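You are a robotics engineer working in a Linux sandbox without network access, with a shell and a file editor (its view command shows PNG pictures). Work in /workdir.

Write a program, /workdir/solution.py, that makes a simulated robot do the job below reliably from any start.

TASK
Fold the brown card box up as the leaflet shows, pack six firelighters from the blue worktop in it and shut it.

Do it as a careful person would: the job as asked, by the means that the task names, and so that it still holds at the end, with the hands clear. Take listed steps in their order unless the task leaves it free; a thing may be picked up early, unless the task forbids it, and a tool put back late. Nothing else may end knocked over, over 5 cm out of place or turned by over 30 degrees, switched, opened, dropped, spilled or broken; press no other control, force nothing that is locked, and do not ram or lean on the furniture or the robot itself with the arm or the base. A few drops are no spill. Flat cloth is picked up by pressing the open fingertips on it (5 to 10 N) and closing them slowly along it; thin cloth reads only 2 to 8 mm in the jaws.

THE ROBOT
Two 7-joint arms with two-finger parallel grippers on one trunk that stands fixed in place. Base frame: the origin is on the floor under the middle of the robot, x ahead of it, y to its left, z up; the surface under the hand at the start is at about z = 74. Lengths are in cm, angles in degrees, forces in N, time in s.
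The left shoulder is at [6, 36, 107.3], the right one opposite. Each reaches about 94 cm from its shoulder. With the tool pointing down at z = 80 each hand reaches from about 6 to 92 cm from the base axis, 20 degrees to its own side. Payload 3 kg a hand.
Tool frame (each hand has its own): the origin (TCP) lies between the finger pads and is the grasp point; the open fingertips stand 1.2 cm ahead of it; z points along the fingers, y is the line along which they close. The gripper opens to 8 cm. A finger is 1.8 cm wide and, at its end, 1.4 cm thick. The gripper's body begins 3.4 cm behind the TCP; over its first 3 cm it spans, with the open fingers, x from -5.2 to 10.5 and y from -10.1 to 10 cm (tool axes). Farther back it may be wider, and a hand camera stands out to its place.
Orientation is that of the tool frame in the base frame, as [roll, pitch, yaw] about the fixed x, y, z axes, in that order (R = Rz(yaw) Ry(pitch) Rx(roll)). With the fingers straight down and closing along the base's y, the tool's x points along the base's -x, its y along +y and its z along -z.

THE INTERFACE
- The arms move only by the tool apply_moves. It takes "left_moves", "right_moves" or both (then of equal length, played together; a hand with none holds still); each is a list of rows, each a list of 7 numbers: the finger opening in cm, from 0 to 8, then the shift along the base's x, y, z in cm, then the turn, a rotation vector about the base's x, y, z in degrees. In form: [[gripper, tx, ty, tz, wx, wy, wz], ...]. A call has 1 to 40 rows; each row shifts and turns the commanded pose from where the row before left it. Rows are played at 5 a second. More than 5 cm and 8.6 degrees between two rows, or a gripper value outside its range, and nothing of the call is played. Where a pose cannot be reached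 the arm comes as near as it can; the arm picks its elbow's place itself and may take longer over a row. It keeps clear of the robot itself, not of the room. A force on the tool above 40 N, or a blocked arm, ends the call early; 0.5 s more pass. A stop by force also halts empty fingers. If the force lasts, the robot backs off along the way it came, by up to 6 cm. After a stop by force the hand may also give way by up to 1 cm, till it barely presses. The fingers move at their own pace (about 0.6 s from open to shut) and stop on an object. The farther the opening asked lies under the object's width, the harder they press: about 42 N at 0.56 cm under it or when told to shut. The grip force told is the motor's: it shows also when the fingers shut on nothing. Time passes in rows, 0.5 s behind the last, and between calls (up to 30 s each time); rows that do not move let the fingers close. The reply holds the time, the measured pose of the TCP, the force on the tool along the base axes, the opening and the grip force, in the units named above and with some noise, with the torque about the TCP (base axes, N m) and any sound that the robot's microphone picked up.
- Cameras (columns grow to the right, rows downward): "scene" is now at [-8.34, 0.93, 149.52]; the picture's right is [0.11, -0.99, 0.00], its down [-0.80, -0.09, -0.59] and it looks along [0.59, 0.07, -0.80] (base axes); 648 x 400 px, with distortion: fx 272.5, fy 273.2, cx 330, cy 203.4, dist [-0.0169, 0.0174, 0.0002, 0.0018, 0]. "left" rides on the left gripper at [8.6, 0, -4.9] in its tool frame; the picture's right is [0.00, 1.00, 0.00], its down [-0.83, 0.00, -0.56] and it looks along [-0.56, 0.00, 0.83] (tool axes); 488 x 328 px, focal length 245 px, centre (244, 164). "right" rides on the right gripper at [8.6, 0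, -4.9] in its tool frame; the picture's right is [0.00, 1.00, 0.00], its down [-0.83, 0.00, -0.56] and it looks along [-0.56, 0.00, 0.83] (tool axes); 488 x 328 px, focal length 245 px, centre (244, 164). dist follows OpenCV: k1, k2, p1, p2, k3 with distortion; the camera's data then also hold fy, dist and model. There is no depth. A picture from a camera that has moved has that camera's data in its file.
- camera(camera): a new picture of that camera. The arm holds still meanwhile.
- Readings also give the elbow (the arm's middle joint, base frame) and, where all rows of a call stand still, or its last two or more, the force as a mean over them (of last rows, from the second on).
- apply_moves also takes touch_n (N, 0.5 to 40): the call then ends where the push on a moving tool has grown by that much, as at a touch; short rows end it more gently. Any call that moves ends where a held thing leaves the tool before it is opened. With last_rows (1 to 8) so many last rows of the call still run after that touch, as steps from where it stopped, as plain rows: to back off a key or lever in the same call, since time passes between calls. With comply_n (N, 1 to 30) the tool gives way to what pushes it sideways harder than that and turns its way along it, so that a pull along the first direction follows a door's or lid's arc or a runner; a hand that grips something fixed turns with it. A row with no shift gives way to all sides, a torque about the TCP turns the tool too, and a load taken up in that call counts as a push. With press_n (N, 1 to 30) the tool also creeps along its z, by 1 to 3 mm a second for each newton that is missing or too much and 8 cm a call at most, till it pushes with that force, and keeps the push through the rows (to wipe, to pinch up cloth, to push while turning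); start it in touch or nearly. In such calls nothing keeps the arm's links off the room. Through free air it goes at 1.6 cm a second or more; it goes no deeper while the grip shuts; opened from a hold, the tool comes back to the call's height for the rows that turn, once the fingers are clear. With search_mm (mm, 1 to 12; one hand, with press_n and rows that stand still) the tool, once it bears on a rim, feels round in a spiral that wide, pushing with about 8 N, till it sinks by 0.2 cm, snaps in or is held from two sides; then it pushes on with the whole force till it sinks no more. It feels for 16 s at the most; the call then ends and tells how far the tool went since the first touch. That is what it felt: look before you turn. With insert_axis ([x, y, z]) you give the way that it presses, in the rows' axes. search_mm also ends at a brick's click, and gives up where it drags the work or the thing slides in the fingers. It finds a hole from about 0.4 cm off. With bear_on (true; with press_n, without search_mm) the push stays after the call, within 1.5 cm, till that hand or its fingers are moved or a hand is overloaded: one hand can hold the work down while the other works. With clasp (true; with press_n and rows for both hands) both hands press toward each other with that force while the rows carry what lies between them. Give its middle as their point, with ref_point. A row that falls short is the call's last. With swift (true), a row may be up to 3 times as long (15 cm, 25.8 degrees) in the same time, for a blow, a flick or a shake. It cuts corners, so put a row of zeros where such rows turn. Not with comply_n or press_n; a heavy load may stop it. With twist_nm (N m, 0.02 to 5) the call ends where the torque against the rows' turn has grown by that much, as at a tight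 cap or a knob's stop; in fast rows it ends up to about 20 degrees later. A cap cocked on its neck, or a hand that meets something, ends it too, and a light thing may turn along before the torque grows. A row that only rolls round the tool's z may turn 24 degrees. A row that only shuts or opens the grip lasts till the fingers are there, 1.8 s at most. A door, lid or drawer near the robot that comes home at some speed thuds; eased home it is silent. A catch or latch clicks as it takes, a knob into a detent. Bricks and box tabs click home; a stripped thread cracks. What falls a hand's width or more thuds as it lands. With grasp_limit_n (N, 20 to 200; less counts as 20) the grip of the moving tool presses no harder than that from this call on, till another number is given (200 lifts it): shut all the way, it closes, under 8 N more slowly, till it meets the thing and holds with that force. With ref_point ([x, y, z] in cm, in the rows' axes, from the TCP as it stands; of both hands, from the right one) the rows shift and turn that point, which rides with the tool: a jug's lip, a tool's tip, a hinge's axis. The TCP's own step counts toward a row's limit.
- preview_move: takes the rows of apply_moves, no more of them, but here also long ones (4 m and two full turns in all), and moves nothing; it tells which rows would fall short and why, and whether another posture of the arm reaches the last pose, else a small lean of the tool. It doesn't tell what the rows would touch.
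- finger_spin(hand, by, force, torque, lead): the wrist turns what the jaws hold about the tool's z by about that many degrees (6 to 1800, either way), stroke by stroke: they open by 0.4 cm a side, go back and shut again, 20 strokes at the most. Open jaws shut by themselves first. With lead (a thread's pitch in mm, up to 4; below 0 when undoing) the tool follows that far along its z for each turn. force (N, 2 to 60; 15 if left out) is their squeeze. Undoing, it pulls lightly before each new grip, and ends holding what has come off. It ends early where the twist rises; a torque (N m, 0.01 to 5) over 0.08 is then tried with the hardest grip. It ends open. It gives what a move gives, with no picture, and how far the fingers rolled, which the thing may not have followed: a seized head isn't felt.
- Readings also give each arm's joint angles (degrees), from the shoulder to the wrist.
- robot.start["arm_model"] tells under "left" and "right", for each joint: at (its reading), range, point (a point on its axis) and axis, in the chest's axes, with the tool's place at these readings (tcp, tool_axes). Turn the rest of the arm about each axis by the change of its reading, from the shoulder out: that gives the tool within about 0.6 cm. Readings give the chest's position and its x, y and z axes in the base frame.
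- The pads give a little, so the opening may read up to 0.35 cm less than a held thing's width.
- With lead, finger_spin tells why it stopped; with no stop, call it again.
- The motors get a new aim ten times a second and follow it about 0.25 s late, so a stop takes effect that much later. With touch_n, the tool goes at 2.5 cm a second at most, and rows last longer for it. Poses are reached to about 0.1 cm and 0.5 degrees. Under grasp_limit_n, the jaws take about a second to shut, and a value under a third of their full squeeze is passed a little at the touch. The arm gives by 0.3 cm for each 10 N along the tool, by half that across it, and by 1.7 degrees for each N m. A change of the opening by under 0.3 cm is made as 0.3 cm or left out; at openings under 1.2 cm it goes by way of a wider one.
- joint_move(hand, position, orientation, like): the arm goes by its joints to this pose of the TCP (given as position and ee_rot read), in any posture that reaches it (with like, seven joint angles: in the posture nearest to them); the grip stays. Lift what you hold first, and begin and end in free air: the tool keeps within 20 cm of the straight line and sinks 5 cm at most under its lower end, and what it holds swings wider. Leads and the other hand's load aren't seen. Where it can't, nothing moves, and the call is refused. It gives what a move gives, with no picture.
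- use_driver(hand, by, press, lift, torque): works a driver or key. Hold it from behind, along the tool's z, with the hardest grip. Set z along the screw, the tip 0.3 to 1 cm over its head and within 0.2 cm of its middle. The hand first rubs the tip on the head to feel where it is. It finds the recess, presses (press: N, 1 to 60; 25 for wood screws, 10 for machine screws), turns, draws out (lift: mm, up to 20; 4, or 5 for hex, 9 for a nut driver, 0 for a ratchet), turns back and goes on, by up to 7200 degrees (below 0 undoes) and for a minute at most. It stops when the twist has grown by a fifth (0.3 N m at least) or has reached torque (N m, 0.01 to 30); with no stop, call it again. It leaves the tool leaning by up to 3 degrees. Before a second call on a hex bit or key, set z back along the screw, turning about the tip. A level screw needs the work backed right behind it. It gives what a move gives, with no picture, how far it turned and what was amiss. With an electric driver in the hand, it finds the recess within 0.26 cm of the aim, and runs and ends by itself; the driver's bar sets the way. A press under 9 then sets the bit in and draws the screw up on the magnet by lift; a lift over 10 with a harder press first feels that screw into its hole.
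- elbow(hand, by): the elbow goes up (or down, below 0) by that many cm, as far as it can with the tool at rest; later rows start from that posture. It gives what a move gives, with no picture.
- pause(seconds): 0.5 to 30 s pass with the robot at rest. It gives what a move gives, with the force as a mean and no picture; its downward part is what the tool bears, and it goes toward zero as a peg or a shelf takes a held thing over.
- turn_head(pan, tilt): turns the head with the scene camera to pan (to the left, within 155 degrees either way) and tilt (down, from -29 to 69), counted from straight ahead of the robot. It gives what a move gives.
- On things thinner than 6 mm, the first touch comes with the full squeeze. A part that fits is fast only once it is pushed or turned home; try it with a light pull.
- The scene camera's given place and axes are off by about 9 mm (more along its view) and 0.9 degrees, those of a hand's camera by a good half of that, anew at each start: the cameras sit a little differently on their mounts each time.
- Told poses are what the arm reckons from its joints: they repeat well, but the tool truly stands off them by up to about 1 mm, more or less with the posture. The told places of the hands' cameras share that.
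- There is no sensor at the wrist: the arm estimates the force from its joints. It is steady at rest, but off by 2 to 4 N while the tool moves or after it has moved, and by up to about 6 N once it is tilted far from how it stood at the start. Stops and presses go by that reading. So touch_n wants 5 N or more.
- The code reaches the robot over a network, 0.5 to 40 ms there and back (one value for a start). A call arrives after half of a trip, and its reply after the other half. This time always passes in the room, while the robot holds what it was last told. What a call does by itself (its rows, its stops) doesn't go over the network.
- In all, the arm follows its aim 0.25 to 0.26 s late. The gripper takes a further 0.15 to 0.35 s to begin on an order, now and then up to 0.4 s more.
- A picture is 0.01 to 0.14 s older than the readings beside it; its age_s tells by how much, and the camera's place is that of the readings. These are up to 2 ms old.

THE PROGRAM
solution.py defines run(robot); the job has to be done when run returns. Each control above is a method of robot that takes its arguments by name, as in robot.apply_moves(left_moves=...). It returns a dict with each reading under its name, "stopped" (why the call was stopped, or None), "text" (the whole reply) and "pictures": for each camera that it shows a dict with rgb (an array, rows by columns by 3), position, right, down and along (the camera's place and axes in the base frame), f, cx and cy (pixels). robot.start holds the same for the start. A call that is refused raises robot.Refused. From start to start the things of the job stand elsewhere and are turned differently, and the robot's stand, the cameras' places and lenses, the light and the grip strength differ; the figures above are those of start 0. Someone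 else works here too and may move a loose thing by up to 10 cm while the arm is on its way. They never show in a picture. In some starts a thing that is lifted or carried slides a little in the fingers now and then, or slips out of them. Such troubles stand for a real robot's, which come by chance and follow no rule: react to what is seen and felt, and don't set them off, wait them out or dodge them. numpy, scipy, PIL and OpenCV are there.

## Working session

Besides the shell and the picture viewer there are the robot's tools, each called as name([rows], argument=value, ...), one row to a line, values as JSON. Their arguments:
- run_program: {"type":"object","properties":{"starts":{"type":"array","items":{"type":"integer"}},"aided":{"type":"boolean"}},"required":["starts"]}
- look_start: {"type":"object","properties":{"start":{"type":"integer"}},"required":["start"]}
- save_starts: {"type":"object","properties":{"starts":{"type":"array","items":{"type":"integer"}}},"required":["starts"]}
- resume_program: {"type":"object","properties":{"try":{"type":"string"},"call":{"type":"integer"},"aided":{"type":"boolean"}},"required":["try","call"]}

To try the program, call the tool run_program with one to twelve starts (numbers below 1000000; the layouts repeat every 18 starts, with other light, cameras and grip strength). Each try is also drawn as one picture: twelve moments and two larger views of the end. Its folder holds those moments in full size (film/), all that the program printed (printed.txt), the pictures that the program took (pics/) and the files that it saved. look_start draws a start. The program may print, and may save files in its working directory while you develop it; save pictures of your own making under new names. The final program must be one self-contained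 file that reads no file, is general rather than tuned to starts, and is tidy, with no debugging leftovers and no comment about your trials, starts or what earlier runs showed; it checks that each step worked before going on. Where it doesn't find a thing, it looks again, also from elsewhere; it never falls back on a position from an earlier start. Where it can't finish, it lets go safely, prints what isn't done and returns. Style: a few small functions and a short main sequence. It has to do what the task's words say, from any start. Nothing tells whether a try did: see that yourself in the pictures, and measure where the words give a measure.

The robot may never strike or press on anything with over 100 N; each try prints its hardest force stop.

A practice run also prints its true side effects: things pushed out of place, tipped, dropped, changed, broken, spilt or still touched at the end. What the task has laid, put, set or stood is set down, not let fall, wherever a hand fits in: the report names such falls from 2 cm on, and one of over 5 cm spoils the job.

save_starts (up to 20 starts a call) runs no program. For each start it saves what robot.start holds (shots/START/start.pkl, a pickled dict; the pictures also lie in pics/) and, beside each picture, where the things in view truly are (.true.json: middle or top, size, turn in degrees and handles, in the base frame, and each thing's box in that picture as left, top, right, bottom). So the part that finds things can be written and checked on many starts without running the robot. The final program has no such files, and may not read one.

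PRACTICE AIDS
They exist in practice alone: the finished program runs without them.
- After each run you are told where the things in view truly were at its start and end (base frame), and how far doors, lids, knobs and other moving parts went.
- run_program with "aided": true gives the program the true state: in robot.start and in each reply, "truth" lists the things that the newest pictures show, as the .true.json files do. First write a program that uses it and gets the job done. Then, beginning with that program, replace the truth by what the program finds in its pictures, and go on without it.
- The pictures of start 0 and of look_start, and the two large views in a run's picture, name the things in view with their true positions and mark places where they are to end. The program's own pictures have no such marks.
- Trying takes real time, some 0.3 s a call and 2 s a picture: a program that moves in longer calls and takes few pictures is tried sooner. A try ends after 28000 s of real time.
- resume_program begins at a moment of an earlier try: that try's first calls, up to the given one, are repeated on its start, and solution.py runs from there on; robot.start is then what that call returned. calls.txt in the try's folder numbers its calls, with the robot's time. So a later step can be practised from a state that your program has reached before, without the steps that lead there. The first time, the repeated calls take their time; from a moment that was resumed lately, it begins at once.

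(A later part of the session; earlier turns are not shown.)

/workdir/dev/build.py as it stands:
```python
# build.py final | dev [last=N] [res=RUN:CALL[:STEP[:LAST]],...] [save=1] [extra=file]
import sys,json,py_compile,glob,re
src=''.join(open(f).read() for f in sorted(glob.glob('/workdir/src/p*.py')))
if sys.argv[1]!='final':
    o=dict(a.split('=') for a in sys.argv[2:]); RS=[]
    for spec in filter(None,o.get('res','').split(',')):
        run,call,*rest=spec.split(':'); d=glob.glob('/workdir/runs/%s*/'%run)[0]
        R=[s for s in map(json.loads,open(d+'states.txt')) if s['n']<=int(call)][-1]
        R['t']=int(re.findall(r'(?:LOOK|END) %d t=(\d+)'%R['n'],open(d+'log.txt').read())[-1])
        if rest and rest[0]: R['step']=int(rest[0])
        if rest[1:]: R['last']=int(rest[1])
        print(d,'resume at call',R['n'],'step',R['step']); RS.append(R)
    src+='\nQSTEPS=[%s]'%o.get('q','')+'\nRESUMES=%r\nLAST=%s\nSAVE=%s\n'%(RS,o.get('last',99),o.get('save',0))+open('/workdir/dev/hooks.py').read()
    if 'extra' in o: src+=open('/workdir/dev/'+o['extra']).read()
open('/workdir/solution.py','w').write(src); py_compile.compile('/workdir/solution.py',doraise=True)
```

```bash
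cd /workdir && cp -r src src_078 && python3 dev/build.py final && wc solution.py && awk 'length>100' solution.py | wc -l && cat solution.py | head -420
```

```text
 1236  6548 53810 solution.py
0
"""Fold a roll-end card box, pack six firelighters in it and shut it.

Lengths are in cm and angles in degrees. The box has its own frame: the origin lies on
the worktop under the middle of its base, u runs toward the lid and v to the left.
"""
from contextlib import suppress

import cv2
import numpy as np
from scipy.optimize import least_squares
from scipy.spatial.transform import Rotation

TABLE, CARD = 74.0, 0.3
DEPTH = 49   # of the worktop, from its front edge to the leaflet with its brown drawings
TIP, FINGER, HALF_FINGER = 1.22, 1.4, 0.88   # tips ahead of the TCP, thickness, half width
HANDS = ("left", "right")
SIGN = {"left": 1, "right": -1}
OTHER = {"left": "right", "right": "left"}


class Failed(Exception):
    """A step did not go as it should."""


# ---------------------------------------------------------------- geometry

def sin(a):
    return np.sin(np.radians(a))


def cos(a):
    return np.cos(np.radians(a))


def unit(a):
    return np.array([cos(a), sin(a)])


def heading(d):
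    return np.degrees(np.arctan2(d[1], d[0]))


def wrap(a):
    return (a + 180) % 360 - 180


def rx(a):
    return Rotation.from_euler("x", a, degrees=True)


def ry(a):
    return Rotation.from_euler("y", a, degrees=True)


def rz(a):
    return Rotation.from_euler("z", a, degrees=True)


def down(azimuth):
    """Fingers straight down, with the hand's camera toward the azimuth."""
    return rz(azimuth - 180) * ry(180)


def put(point, turn, opening, part=(0, 0, 0)):
    """The pose that brings a part of the tool, given in tool axes, to a point."""
    return np.array(point, float) - turn.apply(part), turn, opening


def raised(pose, by):
    return (pose[0] + (0, 0, by), *pose[1:])


def lean_and_azimuth(turn):
    z = turn.apply([0, 0, 1])
    axis = np.cross([0, 0, -1], z)
    size = np.linalg.norm(axis)
    lean = axis / max(size, 1e-9) * np.arctan2(size, -z[2])
    return lean, heading((Rotation.from_rotvec(-lean) * turn).apply([1, 0, 0]))


def from_shoulder(hand, point):
    return np.array([point[0] - 6, point[1] - 36 * SIGN[hand]])


def twist(hand, point, azimuth):
    """How far the wrist is wound up; it can go from about -25 to 295."""
    return (SIGN[hand] * (azimuth - heading(from_shoulder(hand, point))) + 45) % 360 - 45


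class Frame:
    """An upright frame on the worktop."""

    def __init__(self, x, y, yaw):
        self.origin, self.yaw, self.turn = np.array([x, y, TABLE]), yaw, rz(yaw)

    def __call__(self, *point):
        return self.origin + self.turn.apply(point)

    def put(self, point, turn, opening, part=(0, 0, 0)):
        return put(self(*point), self.turn * turn, opening, part)

    def moved(self, pose, *by):
        return (pose[0] + self.turn.apply(by), *pose[1:])


# ---------------------------------------------------------------- arms

class Arms:
    """Moves the hands along ways: lists of poses (position, orientation, opening)."""

    def __init__(self, robot):
        self.robot, self.reply, self.clicks = robot, robot.start, 0
        self.aim = {hand: (*self.pose(hand), 8) for hand in HANDS}

    def call(self, control, **arguments):
        try:
            reply = getattr(self.robot, control)(**arguments)
        except self.robot.Refused as refusal:
            raise Failed(f"the robot refused a call: {refusal}") from refusal
        self.reply = {**self.reply, **reply}
        self.clicks += sum(line.count("click") for line in reply["text"].splitlines()
                           if line.startswith("heard"))
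        return reply

    def pose(self, hand):
        return (np.array(self.reply[hand + "_position"], float),
                Rotation.from_euler("xyz", self.reply[hand + "_ee_rot"], degrees=True))

    def force(self, hand):
        return np.array(self.reply[hand + "_wrist_force"])

    def width(self, hand):
        return self.reply[hand + "_grip_width"]

    def take_stock(self, *hands):
        """Go on from where the hands really are."""
        for hand in hands:
            self.aim[hand] = (*self.pose(hand), self.aim[hand][2])

    def rows(self, hand, way, step, turn):
        rows = []
        for goal in way:
            shift = goal[0] - self.aim[hand][0]
            spin = (goal[1] * self.aim[hand][1].inv()).as_rotvec(degrees=True)
            n = int(max(np.linalg.norm(shift) / step, np.linalg.norm(spin) / turn) - 1e-6) + 1
            rows += [[float(x) for x in (goal[2], *shift / n, *spin / n)]] * n
            self.aim[hand] = goal
        return rows

    def move(self, ways, step=4.5, turn=8, **options):
        """Play the ways from the last aim on; tell why that stopped, if it did."""
        rows = {hand: self.rows(hand, way, step, turn) for hand, way in ways.items()}
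        n = max(map(len, rows.values()))
        for played in rows.values():
            played += [[played[-1][0], 0, 0, 0, 0, 0, 0]] * (n - len(played))
        for i in range(0, n, 40):
            moves = {hand + "_moves": played[i:i + 40] for hand, played in rows.items()}
            if self.call("apply_moves", **moves, **options)["stopped"]:
                self.take_stock(*HANDS)
                return self.reply["stopped"]
        return None

    def work(self, ways, step=4.5, turn=8, **options):
        """Play ways that nothing should stop."""
        stopped = self.move(ways, step, turn, **options)
        if stopped:
            raise Failed(stopped)

    def is_at(self, hand, goal):
        position, turn = self.pose(hand)
        return (np.linalg.norm(position - goal[0]) < 0.6
                and np.degrees((turn * goal[1].inv()).magnitude()) < 5)

    def go(self, ways, step=4.5):
        """Move through free air and make sure that the hands arrive."""
        for _ in range(2):
            self.take_stock(*ways)
            self.work(ways, step)
            if all(self.is_at(hand, way[-1]) for hand, way in ways.items()):
                return
            ways = {hand: way[-1:] for hand, way in ways.items()}
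        raise Failed("a hand could not get to its place")

    def travel(self, goals, height=95):
        """Go up, across and down, winding the wrists the way they can go."""
        ways = {}
        for hand, goal in goals.items():
            start, turn = self.pose(hand)
            out = from_shoulder(hand, start)   # the arm cannot rise close by its shoulder
            start[:2] += out * max(34 / np.linalg.norm(out) - 1, 0)
            start[2] = max(start[2], height)
            end = np.array([*goal[0][:2], max(goal[0][2], height)])
            (lean0, azimuth0), (lean1, azimuth1) = lean_and_azimuth(turn), lean_and_azimuth(goal[1])
            twist0, twist1 = twist(hand, start, azimuth0), twist(hand, end, azimuth1)
            ways[hand] = [(start, turn, self.aim[hand][2])]
            for t in np.linspace(0, 1, 2 + int(abs(twist1 - twist0) / 60))[1:]:
                point = start + t * (end - start)
                azimuth = (heading(from_shoulder(hand, point))
                           + SIGN[hand] * (twist0 + t * (twist1 - twist0)))
                lean = Rotation.from_rotvec(lean0 + t * (lean1 - lean0))
                ways[hand].append((point, lean * down(azimuth), goal[2]))
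            ways[hand].append(goal)
        self.go(ways)

    def rest(self):
        """Take the hands aside. Where the joints find no way there, try another height."""
        for height in (101, 108, 97):
            homes = {hand: put([52, 40 * s, height], down(90 * s), 8) for hand, s in SIGN.items()}
            for hands in (HANDS, ["left"], ["right"]):
                if not all(self.is_at(hand, homes[hand]) for hand in hands):
                    with suppress(Failed):
                        self.travel({hand: homes[hand] for hand in hands})
            if min(self.pose(hand)[0][2] for hand in HANDS) < TABLE + 11:
                raise Failed("a hand cannot leave the worktop")
            for hand, home in homes.items():
                with suppress(Failed):
                    self.unwind(hand, home)
            if not any(self.wound_up(hand, home) for hand, home in homes.items()):
                return

    def wound_up(self, hand, home):
        """Whether the arm is short of its home, or there in a posture that has drifted."""
        joints = self.reply[hand + "_joint angles"]
        return abs(joints[0] - joints[2]) > 20 or not self.is_at(hand, home)

    def unwind(self, hand, home):
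        if self.wound_up(hand, home):
            self.call("joint_move", hand=hand, position=home[0].tolist(),
                      orientation=home[1].as_euler("xyz", degrees=True).tolist(),
                      like=[0, 0, 0, 130, 0, 50, -90])
            self.take_stock(hand)

    def grip(self, hand, opening, rows=2, **options):
        return self.move({hand: [(*self.aim[hand][:2], opening)] * rows}, **options)

    def pinch(self, hand, force, least=0.1, most=0.7):
        """Shut the jaws and make sure that they hold something of the expected width."""
        self.grip(hand, 0, 3, grasp_limit_n=force)
        if not least < self.width(hand) < most:
            raise Failed("the fingers missed their hold")

    def press(self, hand, force, **options):
        """Bear on what lies just under the fingers, gently at first."""
        self.grip(hand, self.aim[hand][2], 6, press_n=6)
        for _ in range(3):
            self.take_stock(hand)
            if not self.grip(hand, self.aim[hand][2], 8, press_n=force, **options):
                return self.take_stock(hand)
        raise Failed("a hand could not bear on the box")

    def let_go(self):
        """Loosen both hands, draw them back along their fingers and take them aside."""
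        self.take_stock(*HANDS)
        ways = {}
        for hand in HANDS:
            position, turn = self.pose(hand)
            opening = min(self.width(hand) + 2.2, 8) if self.width(hand) > 0.15 else 0
            ways[hand] = [(position, turn, opening)] * 4
            ways[hand].append((position - turn.apply([0, 0, 5]), turn, opening))
        self.move(ways, 1.5)
        self.rest()

    def wait(self, seconds):
        self.call("pause", seconds=seconds)


# ---------------------------------------------------------------- the box

def mirrored(half):
    return half + [(u, -v) for u, v in reversed(half)]


def panels():
    """Name: (parent, a point of the crease, outward direction, outline in the flat blank)."""
    table = {
        "base": (None, (0, 0), 0, mirrored([(-7.16, 9.15), (7.17, 9.15)])),
        "front": ("base", (-7.16, 0), 180, mirrored([(-11.06, 9.15), (-7.16, 9.15)])),
        "top": ("front", (-11.06, 0), 180, mirrored([(-11.71, 8.7), (-11.06, 8.7)])),
        "inner": ("top", (-11.71, 0), 180, mirrored([(-15.3, 8.7), (-11.71, 8.7)])),
        "back": ("base", (7.17, 0), 0, mirrored([(7.17, 9.15), (11.1, 9.15)])),
        "lid": ("back", (11.05, 0), 0, mirrored([(11.05, 8.75), (24.39, 8.75)])),
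        "flap": ("lid", (24.39, 0), 0, mirrored([(24.39, 8.15), (27.43, 7.05)])),
    }
    for side, s in SIGN.items():
        for name, parent, (u, v), outward, outline in (
            (" side", "base", (0, 9.15), 90,
             [(-6.83, 9.15), (6.83, 9.15), (6.83, 13.05), (-6.83, 13.05)]),
            (" front ear", side + " side", (-6.83, 11), 180,
             [(-6.83, 9.4), (-6.83, 12.85), (-9.7, 12.85), (-11.75, 11.9), (-11.75, 9.4)]),
            (" back ear", side + " side", (6.83, 11), 0,
             [(6.83, 9.4), (6.83, 12.85), (9.55, 12.85), (11.55, 11.8), (11.55, 9.4)]),
            (" wing", "lid", (19.5, 8.7), 90,
             [(11.8, 8.7), (12.6, 10.1), (13.8, 11.1), (15.3, 11.7), (22.5, 11.7), (23.7, 8.7)]),
            (" tab", "inner", (0, 0), 0, [(-15.6, 3.2), (-15.6, 6.7), (-15.3, 6.7), (-15.3, 3.2)]),
        ):
            table[side + name] = (parent, (u, s * v), s * outward, [(a, s * b) for a, b in outline])
    return table


PANELS = panels()
SLABS = {name: np.array([(u, v, z) for z in (0, CARD) for u, v in panel[3]])
         for name, panel in PANELS.items()}
FOLDS = [name for name in PANELS if name != "base" and "tab" not in name]


def placings(box):
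    """Every panel's turn and shift, for a box given by x, y, yaw and its fold angles."""
    placed = {None: (rz(box["yaw"]).as_matrix(), np.array([box["x"], box["y"], TABLE]))}
    for name, (parent, hinge, outward, _) in PANELS.items():
        axis = np.array([sin(outward), -cos(outward), 0])
        fold = cv2.Rodrigues(axis * np.radians(box.get(name, 0)))[0]
        pivot = np.array([*hinge, CARD / 2])
        turn, shift = placed[parent]
        placed[name] = turn @ fold, shift + turn @ (pivot - fold @ pivot)
    return placed


def corners(box):
    placed = placings(box)
    return [SLABS[name] @ placed[name][0].T + placed[name][1] for name in PANELS]


# ---------------------------------------------------------------- pictures

def thick(mask, size):
    """What is left of a mask without its slivers."""
    return cv2.erode(mask.astype("u1"), np.ones((size, size))) > 0


class View:
    """One picture. The mount is how far its camera sits off the place that is told."""

    def __init__(self, camera, picture, mount, edge):
        self.camera, self.picture, self.mount, self.edge = camera, picture, mount, edge
        rgb = picture["rgb"] if camera == "scene" else picture["rgb"][:224]   # not the fingers
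        rgb = cv2.GaussianBlur(rgb.astype("f4"), (0, 0), 0.7)
        hue = (rgb[..., 0] - rgb[..., 2]) / (rgb.sum(2) + 20)
        worktop = np.median(rgb[hue < np.percentile(hue, 12)], axis=0)
        rgb *= worktop.mean() / worktop
        self.warmth = rgb[..., 0] - rgb[..., 2]
        self.hue = self.warmth / (rgb.sum(2) + 20)   # grey 0.08, card 0.23, firelighter 0.33
        self.blue = (self.hue < 0.04) & (rgb.sum(2) > 0.4 * worktop.sum())
        self.brown = self.hue > 0.15
        self.card = self.brown & thick(~thick(self.hue > 0.29, 3), 7) & self.nearer(edge + DEPTH)

    def nearer(self, x):
        """The pixels whose rays reach the height of the worktop before they get to x."""
        told, (rows, columns) = self.picture, np.indices(self.hue.shape)
        rays = np.dstack([columns - told["cx"], rows - told["cy"], 0 * rows + told["f"]])
        rays = rays @ np.array([told["right"], told["down"], told["along"]])
        eye = told["position"]
        return rays[..., 0] * (eye[2] - TABLE) < -rays[..., 2] * (x - eye[0])

    def project(self, points, mount=None):
        told, mount = self.picture, self.mount if mount is None else mount
        axes = np.array([told["right"], told["down"], told["along"]], float)
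        local = (points - np.array(told["position"])) @ axes.T - mount[:3]
        local = local @ cv2.Rodrigues(np.radians(mount[3:]))[0]
        flat = local[..., :2] / np.maximum(local[..., 2:], 1)
        k1, k2, p1, p2, _ = told.get("dist", [0] * 5)
        r2 = np.minimum((flat ** 2).sum(-1, keepdims=True), 4)
        flat = flat * (1 + k1 * r2 + k2 * r2 ** 2 + 2 * flat @ [[p2], [p1]]) + r2 * [p2, p1]
        return flat * [told["f"], told.get("fy", told["f"])] + [told["cx"], told["cy"]]

    def read(self, image, pixels):
        pixels = pixels.astype("f4")
        return cv2.remap(image.astype("f4"), pixels[..., 0], pixels[..., 1], cv2.INTER_LINEAR)

    def plan(self, xs, ys, height):
        """The pixels of a level grid."""
        grid = np.stack(np.meshgrid(xs, ys, TABLE + height, indexing="ij"), -1)
        return self.project(grid[:, :, 0])

    def draw(self, solids):
        mask = np.zeros(self.hue.shape, "u1")
        for solid in solids:
            hull = cv2.convexHull((self.project(solid) * 16).astype("i4"))
            cv2.fillConvexPoly(mask, hull, 1, shift=4)
        return mask > 0

    def misfit(self, solids):
        """The pixels that gainsay the solids' being there."""
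        return np.where(self.draw(solids), ~self.brown, self.card)

    def shows(self, solids):
        drawn = self.draw(solids)
        wrong = thick(self.misfit(solids), 5) & ~thick(~drawn, 21)
        return wrong.sum() < 0.004 * drawn.sum()

    def outline(self, solids):
        """Points on the outer rim of the solids: pairs of corners, shares and normals."""
        pairs, shares, first = [], [], 0
        pixels = self.project(np.concatenate(solids))
        for solid in solids:
            hull = first + cv2.convexHull(pixels[first:first + len(solid)].astype("f4"),
                                          returnPoints=False)[:, 0]
            for a, b in zip(hull, np.roll(hull, -1)):
                n = int(min(np.linalg.norm(pixels[b] - pixels[a]), 600) / 4)
                pairs += [(a, b)] * n
                shares += [(i + 0.5) / n for i in range(n)]
            first += len(solid)
        pairs, shares = np.array(pairs, int).reshape(-1, 2), np.array(shares)[:, None]
        along = pixels[pairs[:, 1]] - pixels[pairs[:, 0]]
        normals = along[:, ::-1] * [1, -1] / np.linalg.norm(along, axis=1, keepdims=True)
        points = pixels[pairs[:, 0]] + shares * along
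        beyond = points[:, None] + normals[:, None] * [[2], [4]]
        free = self.read(self.draw(solids), beyond).max(1) < 0.1
        return pairs[free], shares[free], normals[free], points[free]

    def rim(self, points, normals, reach):
        """How far along each normal brown gives way to something else, and whether it does."""
        steps = np.arange(-reach - 2, reach + 2.1, 0.5)
        lines = points[:, None] + normals[:, None] * steps[:, None]
        warmth, hue = self.read(self.warmth, lines), self.read(self.hue, lines)
        inside = self.read(np.ones_like(self.hue), lines).min(1) > 0.99
        drop = (hue[:, :-8] - hue[:, 8:]) * (hue[:, :-8] > 0.15) * (hue[:, 8:] < 0.13)
        rows, best = np.arange(len(points)), (drop * (1 - 0.02 * abs(steps[4:-4]))).argmax(1)
        found = inside & (drop[rows, best] > 0.09)
        around = warmth[rows[:, None], best[:, None] + np.arange(9)]
        high, low = around[:, :1], around[:, -1:]
```

```bash
cd /workdir && sed -n 420,830p solution.py
```

```text
        high, low = around[:, :1], around[:, -1:]
        share = np.clip((around - low) / np.maximum(high - low, 1), 0, 1).sum(1)
        return steps[best] + 0.5 * (share - 0.5), found

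    def firelighters(self):
        """The middles of the bright orange rings between the worktop's edge and the leaflet."""
        xs, ys = self.edge + np.arange(-3, DEPTH + 3, 0.1), np.arange(-68, 68, 0.1)
        pixels = self.plan(xs, ys, 2.7)
        r = 0.1 * np.hypot(*np.mgrid[-29:30, -29:30])
        face, around = (r > 0.9) & (r < 2.2), (r > 2.35) & (r < 2.9)

        def mean(image, ring):
            return cv2.filter2D(self.read(image, pixels), -1, ring / ring.sum())

        score = mean(self.warmth, face) - mean(self.warmth, around)
        peaks = (score == cv2.dilate(score, np.ones((55, 55)))) & (mean(self.hue, r < 1.7) > 0.27)
        return [np.array([xs[i], ys[j]]) for i, j in np.argwhere(peaks & (score > 13))
                if xs[i] < self.edge + DEPTH]

    def edges(self):
        """Where the worktop begins, seen from the robot, along a number of lines."""
        xs = np.arange(17, 45, 0.05)
        pixels = self.plan(xs, np.arange(-40, 41), 0)
        blue = self.read(self.blue, pixels) > 0.5
        bare = self.read(~self.brown, pixels) > 0.99
        return [xs[i] for j, i in enumerate(np.argmax(blue, axis=0))
                if i > 20 and bare[i - 20:i, j].all() and blue[i:i + 30, j].all()]


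def search(views, box, steps):
    """Change the box's numbers, one at a time and ever finer, till it covers what is seen."""
    def cost(trial):
        solids = corners(trial)
        return (sum(view.misfit(solids).sum() for view in views)
                + sum(30 * abs(trial[name] - box[name]) / step for name, step in steps.items()))

    best = box
    for share in (1, 1, 0.4, 0.4, 0.15):
        for name, step in steps.items():
            values = best[name] + share * step * np.arange(-3, 4)
            best = min(({**best, name: value} for value in values
                        if name not in FOLDS or -20 <= value <= 135), key=cost)
    return best


def refine(views, box, spread, mounts=(), reaches=(6, 3, 2)):
    """Fit the box, and the mounts of the named cameras, to the rims in the views.

    The spread tells which of the box's numbers are free, and how far off each may be.
    """
    names = list(spread)
    cameras = {view.camera: view.mount for view in views if view.camera in mounts}
    guess = np.concatenate([[box[name] for name in names], *cameras.values()])
    scale = np.concatenate([list(spread.values()), np.ones(6 * len(cameras))])

    def unpack(values):
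        return ({**box, **dict(zip(names, values))},
                dict(zip(cameras, values[len(names):].reshape(-1, 6))))

    def misses(values):
        trial, moved = unpack(values)
        points, found = np.concatenate(corners(trial)), []
        for view, (pairs, shares, normals, seen) in zip(views, rims):
            spots = points[pairs[:, 0]] * (1 - shares) + points[pairs[:, 1]] * shares
            found.append(((view.project(spots, moved.get(view.camera)) - seen) * normals).sum(1))
        return np.concatenate([*found, (values - guess) / scale])

    values = guess
    for reach in reaches:
        rims, solids = [], corners(unpack(values)[0])
        for view in views:
            pairs, shares, normals, points = view.outline(solids)
            offsets, found = view.rim(points, normals, reach)
            seen = points + normals * offsets[:, None]
            rims.append((pairs[found], shares[found], normals[found], seen[found]))
        values = least_squares(misses, values, loss="cauchy", f_scale=reach / 3,
                               x_scale=scale, max_nfev=12).x
        for camera, mount in unpack(values)[1].items():
            cameras[camera][:] = mount
    return unpack(values)[0]


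PLACE = {"x": 4, "y": 4, "yaw": 10}


def locate(view, box):
    """Search for the box all over the worktop, turned any way."""
    starts = ({**box, "x": 48, "y": 0, "yaw": yaw} for yaw in range(0, 360, 60))
    return min((search([view], start, PLACE) for start in starts),
               key=lambda found: view.misfit(corners(found)).sum())


class Job:
    """What is known of the box and the worktop, and the looks that keep it up to date."""

    def __init__(self, robot):
        self.arms, self.edge, self.scene = Arms(robot), np.inf, None
        self.flat_card = CARD   # what the right jaws read on it
        self.mounts = {camera: np.zeros(6) for camera in ("scene", *HANDS)}
        self.box = dict.fromkeys([*PLACE, *FOLDS], 0.0)

    @property
    def frame(self):
        return Frame(*(self.box[name] for name in PLACE))

    def spot(self, panel, u, v, z, **angles):
        """Where a point of the flat blank lies in the box's frame, with these folds changed."""
        turn, shift = placings({**self.box, **dict.fromkeys(PLACE, 0), **angles})[panel]
        return turn @ (u, v, z) + shift - (0, 0, TABLE)

    def view(self, camera):
        picture = self.arms.call("camera", camera=camera)["pictures"][camera]
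        return View(camera, picture, self.mounts[camera], self.edge)

    def overview(self):
        self.arms.rest()
        self.scene = self.view("scene")

    def side_views(self, forward=0, height=101):
        """Look at the box with both hands, from its left and right."""
        x, y, _ = self.frame(6, 0, 0)
        x, y = np.clip(x, 43, 60) + forward, np.clip(y, -14, 14)
        self.arms.travel({hand: put([x, y + 19 * s, height], down(90 * s), 8)
                          for hand, s in SIGN.items()})
        return [self.view(hand) for hand in HANDS]

    def survey(self):
        """Find the flat blank, tune the cameras on it and measure the worktop's edge."""
        for forward in (0, 4, -1):
            for mount in self.mounts.values():
                mount[:] = 0
            self.overview()
            self.box = locate(self.scene, self.box)
            views, middle = self.side_views(forward, 104), self.frame(6, 0, 0)
            for hand, s in SIGN.items():
                self.arms.rest()
                for azimuth, distance, tilt, shift in ((75, 36, 10, 2), (100, 36, 0, -14),
                                                       (120, 30, 34, -3), (185, 38, 0, 3)):
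                    turn = rz(azimuth * s) * ry(-tilt) * down(0)
                    target = (np.clip(middle[0], 52, 56) + shift, s * max(s * middle[1], 0), TABLE)
                    eye = target - distance * turn.apply([-0.65, 0, 0.76])
                    self.arms.travel({hand: put(eye, turn, 8, (8.6, 0, -4.9))})
                    views.append(self.view(hand))
            self.overview()
            self.box = refine([self.scene, *views], self.box, PLACE, self.mounts, (16, 10, 6, 3, 2))
            edges = [x for view in views for x in view.edges()]
            if len(edges) > 5 and all(view.shows(corners(self.box)) for view in views):
                self.edge = np.median(edges)
                return
        raise Failed("the flat blank was not found")

    def look(self, folds=()):
        """Measure the box anew, and above all the folds that have been worked on."""
        for forward, height in ((0, 101), (5, 106), (-1, 110)):
            self.overview()
            self.box = search([self.scene], self.box, PLACE)
            views = [self.scene, *self.side_views(forward, height)]
            self.box = search(views, self.box,
                              {**dict.fromkeys(folds, 25), "x": 0.5, "y": 0.5, "yaw": 1.5})
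            spread = {name: 5 if name in folds else 0.5 for name in FOLDS}
            self.box = refine(views, self.box, {**spread, **PLACE})
            if all(view.shows(corners(self.box)) for view in views):
                return self.arms.rest()
            self.box, folds = locate(self.scene, self.box), FOLDS
        raise Failed("the box could not be made out")

    def check_box(self):
        """See that the box has stayed where it was at the last overview."""
        if thick(self.scene.card & self.view("scene").blue, 3).sum() > 20:
            raise Failed("the box has been moved")

    def approach(self, goals):
        self.arms.travel(goals)
        self.check_box()


def attempt(job, what, action, done, expected=(), where=None, tries=5):
    """Repeat an action, with the box where it needs it, till a look shows that it is done."""
    for _ in range(tries):
        if done():
            return
        if where:
            place(job, *where)
        try:
            action()
            job.box.update(expected)
        except Failed as trouble:
            print(f"{what}: {trouble}")
            job.arms.let_go()
        job.look(list(expected))
    if not done():
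        raise Failed(f"{what} did not succeed")


# ---------------------------------------------------------------- moving the box about

class Crease(Frame):
    """Stands under a crease of the flat blank: y points out over its flap, z up."""

    def __init__(self, frame, name, offset=(0, 0), camera=None):
        _, hinge, outward, outline = PANELS[name]
        super().__init__(*frame(*np.add(hinge, offset), 0)[:2], frame.yaw + outward - 90)
        self.length = max(np.subtract(outline, hinge) @ unit(outward))
        self.flip = rz(0 if camera is None else camera - outward - 90)

    def pose(self, y, z, roll, opening, part=(0, 0, 0)):
        position, turn, _ = self.put((0, y, z), rx(roll) * down(180), opening, part)
        return position, turn * self.flip, opening

    def grasp(self, angle, r, opening, lift=0):
        """The jaws on both faces of the flap, when that stands at the angle."""
        return self.pose(r * cos(angle), CARD / 2 + lift + r * sin(angle), angle - 90, opening)


def route(job, goal, most):
    """Frames toward the goal. A large turn is made where there is room, and ends the route."""
    start, turn = job.frame, wrap(goal.yaw - job.box["yaw"])
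    if abs(turn) > 130:   # by way of the lid pointing ahead
        turn = wrap(goal.yaw) - wrap(start.yaw)
    hub = np.array([np.clip(job.edge + 19, 48, 56), 0, TABLE])
    stops = [(start(6, 0, 0), 0)]
    if abs(turn) > 12:
        stops += [(hub, 0), (hub, turn if abs(turn) < 130 else turn / 2)]
    if abs(turn) < most:
        stops.append((goal(6, 0, 0), turn))
    frames = []
    for (a, turn_a), (b, turn_b) in zip(stops, stops[1:]):
        for t in np.linspace(0, 1, 2 + int(np.linalg.norm(b - a) / 2 + abs(turn_b - turn_a) / 5)):
            yaw = start.yaw + turn_a + t * (turn_b - turn_a)
            frames.append(Frame(*(a + t * (b - a))[:2] - 6 * unit(yaw), yaw))
    return frames


def strain(hand, way):
    """How badly a way suits a hand."""
    twists = np.array([twist(hand, pose[0], lean_and_azimuth(pose[1])[1]) for pose in way])
    wrists = [position - turn.apply([0, 0, 21]) for position, turn, _ in way]
    reaches = np.array([np.linalg.norm(from_shoulder(hand, wrist)) for wrist in wrists])
    return abs(twists - 135).max() + 8 * max(abs(reaches - 52).max() - 12, 0)


def drag(job, frames):
    """Take the flat blank along under the fingertips of both hands, set on a diagonal."""
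    def ways_on(diagonal):
        return {hand: [frame.put((*(7.2, 0) + 13.2 * s * unit(diagonal), CARD), down(110 * s - yaw),
                                 0, (0, 0, TIP)) for frame in frames] for hand, s in SIGN.items()}

    def cost(diagonal):
        return sum(strain(*way) for way in ways_on(diagonal).items()) - 60 * sin(yaw + diagonal)

    arms, yaw = job.arms, (frames[0].yaw + frames[-1].yaw) / 2
    ways = ways_on(min((d for d in (30, 150, 210, 330) if sin(yaw + d) > 0.45), key=cost))
    job.approach({hand: raised(way[0], 9) for hand, way in ways.items()})
    arms.go({hand: [raised(way[0], 0.5)] for hand, way in ways.items()}, 3)
    arms.work({hand: way[:1] for hand, way in ways.items()}, 0.1)
    arms.work({hand: way[:1] * 6 for hand, way in ways.items()}, press_n=7)
    arms.work(ways, 0.5, 1.5, press_n=7)
    arms.move({hand: [raised(way[-1], z) for z in (1, 9)] for hand, way in ways.items()}, 2)


def steer(job, frames, sides):
    """Take the box along by the rim of a raised side, with the fingers above any contents."""
    def way(side, camera, r=4.25, opening=0, lift=0.15):
        return [Crease(frame, side, camera=camera).grasp(job.box[side], r, opening, lift)
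                for frame in frames]

    arms = job.arms
    cameras = (0, 180) if job.box["back"] + job.box["lid"] < 50 else (180,)   # clear of the lid
    hand, *hold = min(((hand, side, camera) for hand in HANDS for side in sides
                       for camera in cameras), key=lambda k: strain(k[0], way(*k[1:])))
    job.approach({hand: way(*hold, 10, 4)[0]})
    arms.go({hand: way(*hold, 4.25, 4, 0)[:1]}, 2)
    arms.pinch(hand, 30)
    arms.work({hand: way(*hold) + way(*hold, lift=0)[-1:]}, 2.5, 6)
    arms.grip(hand, 3)
    arms.go({hand: way(*hold, 10, 3)[-1:]})


def place(job, goal, within):
    """Bring the box to the goal frame, as near along x as is asked."""
    def there():
        x, y, _ = abs(job.frame(6, 0, 0) - goal(6, 0, 0))
        return x < within and y < 2 and abs(wrap(goal.yaw - job.box["yaw"])) < 2.5

    def carry():
        sides = [name for name in ("left side", "right side") if job.box[name] > 50]
        frames = route(job, goal, 130 if sides else 30)
        steer(job, frames, sides) if sides else drag(job, frames)
        job.box.update(zip(PLACE, (*frames[-1].origin[:2], frames[-1].yaw)))

    attempt(job, "moving the box", carry, there, tries=10)


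def at_edge(job, name, y=0):
    """The place at which the flap stands out over the worktop's front edge."""
    _, hinge, outward, _ = PANELS[name]
    x = job.edge - 2.8 + Crease(job.frame, name).length
    return Frame(*(x, y) - rz(180 - outward).apply([*hinge, 0])[:2], 180 - outward), 0.4


def in_middle(job, yaw=-90):
    """The place at which both hands can work on the box."""
    return Frame(max(job.edge + 14, 45), -6 * sin(yaw), yaw), 1.5


def hold_down(job, hand, u, v, azimuth, force=20, lean=0):
    height = CARD + 0.4 + FINGER * sin(lean)
    pose = job.frame.put((u, v, height), rx(-lean) * down(azimuth), 0, (0, 0, TIP))
    job.approach({hand: raised(pose, 9)})
    job.arms.go({hand: [pose]}, 3)
    job.arms.press(hand, force, bear_on=True)


# ---------------------------------------------------------------- folding

def scoop(job, hand, crease, height):
    """Hook an overhanging flap from below and take it by its faces; tell how far out."""
    arms, lean, lap = job.arms, 19, 1.5

    def astride_end(z):
        """The inner fingertip z over the worktop, the outer one beyond the flap's end."""
        return crease.pose(crease.length - 5.5 + z * sin(lean) / cos(lean), z, -lean, 6,
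                           (0, -3, TIP))

    job.approach({hand: astride_end(10)})
    arms.go({hand: [astride_end(2.8)]}, 2)
    arms.work({hand: [astride_end(height)]}, 0.5, touch_n=9)
    arms.work({hand: [(*arms.aim[hand][:2], 0)] * 6}, grasp_limit_n=20)
    r = crease.length - lap + TIP
    crease.origin[:2] += (arms.aim[hand][0] - crease.grasp(90 - lean, r, 0)[0])[:2]
    for _ in range(3):
        if not arms.move({hand: [crease.grasp(90 - lean, r, 0, 0.4)]}, 0.15):
            break
    arms.pinch(hand, 200)
    return r


def curl(job, name):
    """Bend a flap up at the worktop's edge. It springs back to about 68 degrees."""
    arms, crease = job.arms, Crease(job.frame, name)
    r = scoop(job, "right", crease, 0.5)
    arms.work({"right": [crease.grasp(a, r, 0, 0.4) for a in np.linspace(78, 120, 7)]}, turn=3)
    arms.wait(6)
    arms.work({"right": [crease.grasp(a, r, 0, lift)
                         for a, lift in ((105, 0.3), (90, 0.2), (76, 0.1))]}, turn=4)
    arms.grip("right", 3)
    arms.go({"right": [crease.grasp(76, 10, 3)]})


def raise_flap(job, name):
    attempt(job, f"raising the {name}", lambda: curl(job, name),
            lambda: job.box[name] > 55, {name: 68}, at_edge(job, name))


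def overbend(job, hand, crease, start, end, r):
    """Push a raised flap far over with the shut fingers, so that it stays upright."""
    def tip(angle):
        return crease.pose(r * cos(angle) + CARD / 2 * sin(angle),
                           CARD / 2 * (1 - cos(angle)) + r * sin(angle), 0, 0, (0, -FINGER, TIP))

    arms = job.arms
    beside = crease.pose(crease.length * max(cos(start), 0) + 1.2,
                         min(r, crease.length * sin(start) - 0.6), 0, 0, (0, -FINGER, TIP))
    arms.travel({hand: raised(beside, 7)})
    arms.go({hand: [beside]}, 2)
    unloaded = arms.force(hand)
    arms.work({hand: [tip(a) for a in np.linspace(max(start, 75), 140, 8)]}, 0.5)
    for angle in np.linspace(147, end, int((end - 143) / 4)):
        arms.work({hand: [tip(angle)]})
        if np.linalg.norm(arms.force(hand) - unloaded) > 16:
            break
    arms.wait(7)
    arms.work({hand: [tip(a) for a in np.linspace(135, 85, 6)]}, 0.7)
    arms.go({hand: [crease.moved(tip(85), 0, 0.5, 6)]}, 2)


def fold_sides(job):
    def square_up(name):
        hold_down(job, "right", 18, 0, 0)
        overbend(job, "left", Crease(job.frame, name, (2, 0), 180), job.box[name], 175, 3.2)

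    for name in ("left side", "right side"):
        raise_flap(job, name)
    for name in ("left side", "right side"):
        ears = {name.replace("side", end + " ear"): -15 for end in ("front", "back")}
        attempt(job, f"squaring the {name}", lambda: square_up(name),
                lambda: job.box[name] > 82, {name: 88, **ears}, in_middle(job))


def swing_ear(job, side, end):
    """Take an ear by its faces and swing it far in, while the other hand holds the blank."""
    arms, frame, name = job.arms, job.frame, f"{side} {end} ear"
    s, e, hand = SIGN[side], 1 if end == "back" else -1, "right" if end == "back" else "left"

    def grasp(angle, opening, z=3.15):
        along = np.array([e * cos(angle), -s * sin(angle), 0])
        return frame.put((e * 6.83, s * 9.2, z) + 3.3 * along, down(heading(along)), opening)

    hold_down(job, OTHER[hand], *((-14, -5 * s, 180) if end == "back" else (20, 0, 0)), force=15)
    start = max(job.box[name], 0)
    arms.travel({hand: grasp(start, 4, 10)})
    arms.go({hand: [grasp(start, 4)]}, 2)
    arms.pinch(hand, 25)
    arms.work({hand: [grasp(a, 0) for a in np.linspace(start, 142, 12)]}, turn=6)
    arms.wait(6)
    arms.work({hand: [grasp(a, 0) for a in np.linspace(142, 85, 6)]}, turn=6)
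    arms.grip(hand, 2.5)
    arms.go({hand: [grasp(85, 2.5, 10)]})


def fold_ears(job):
```

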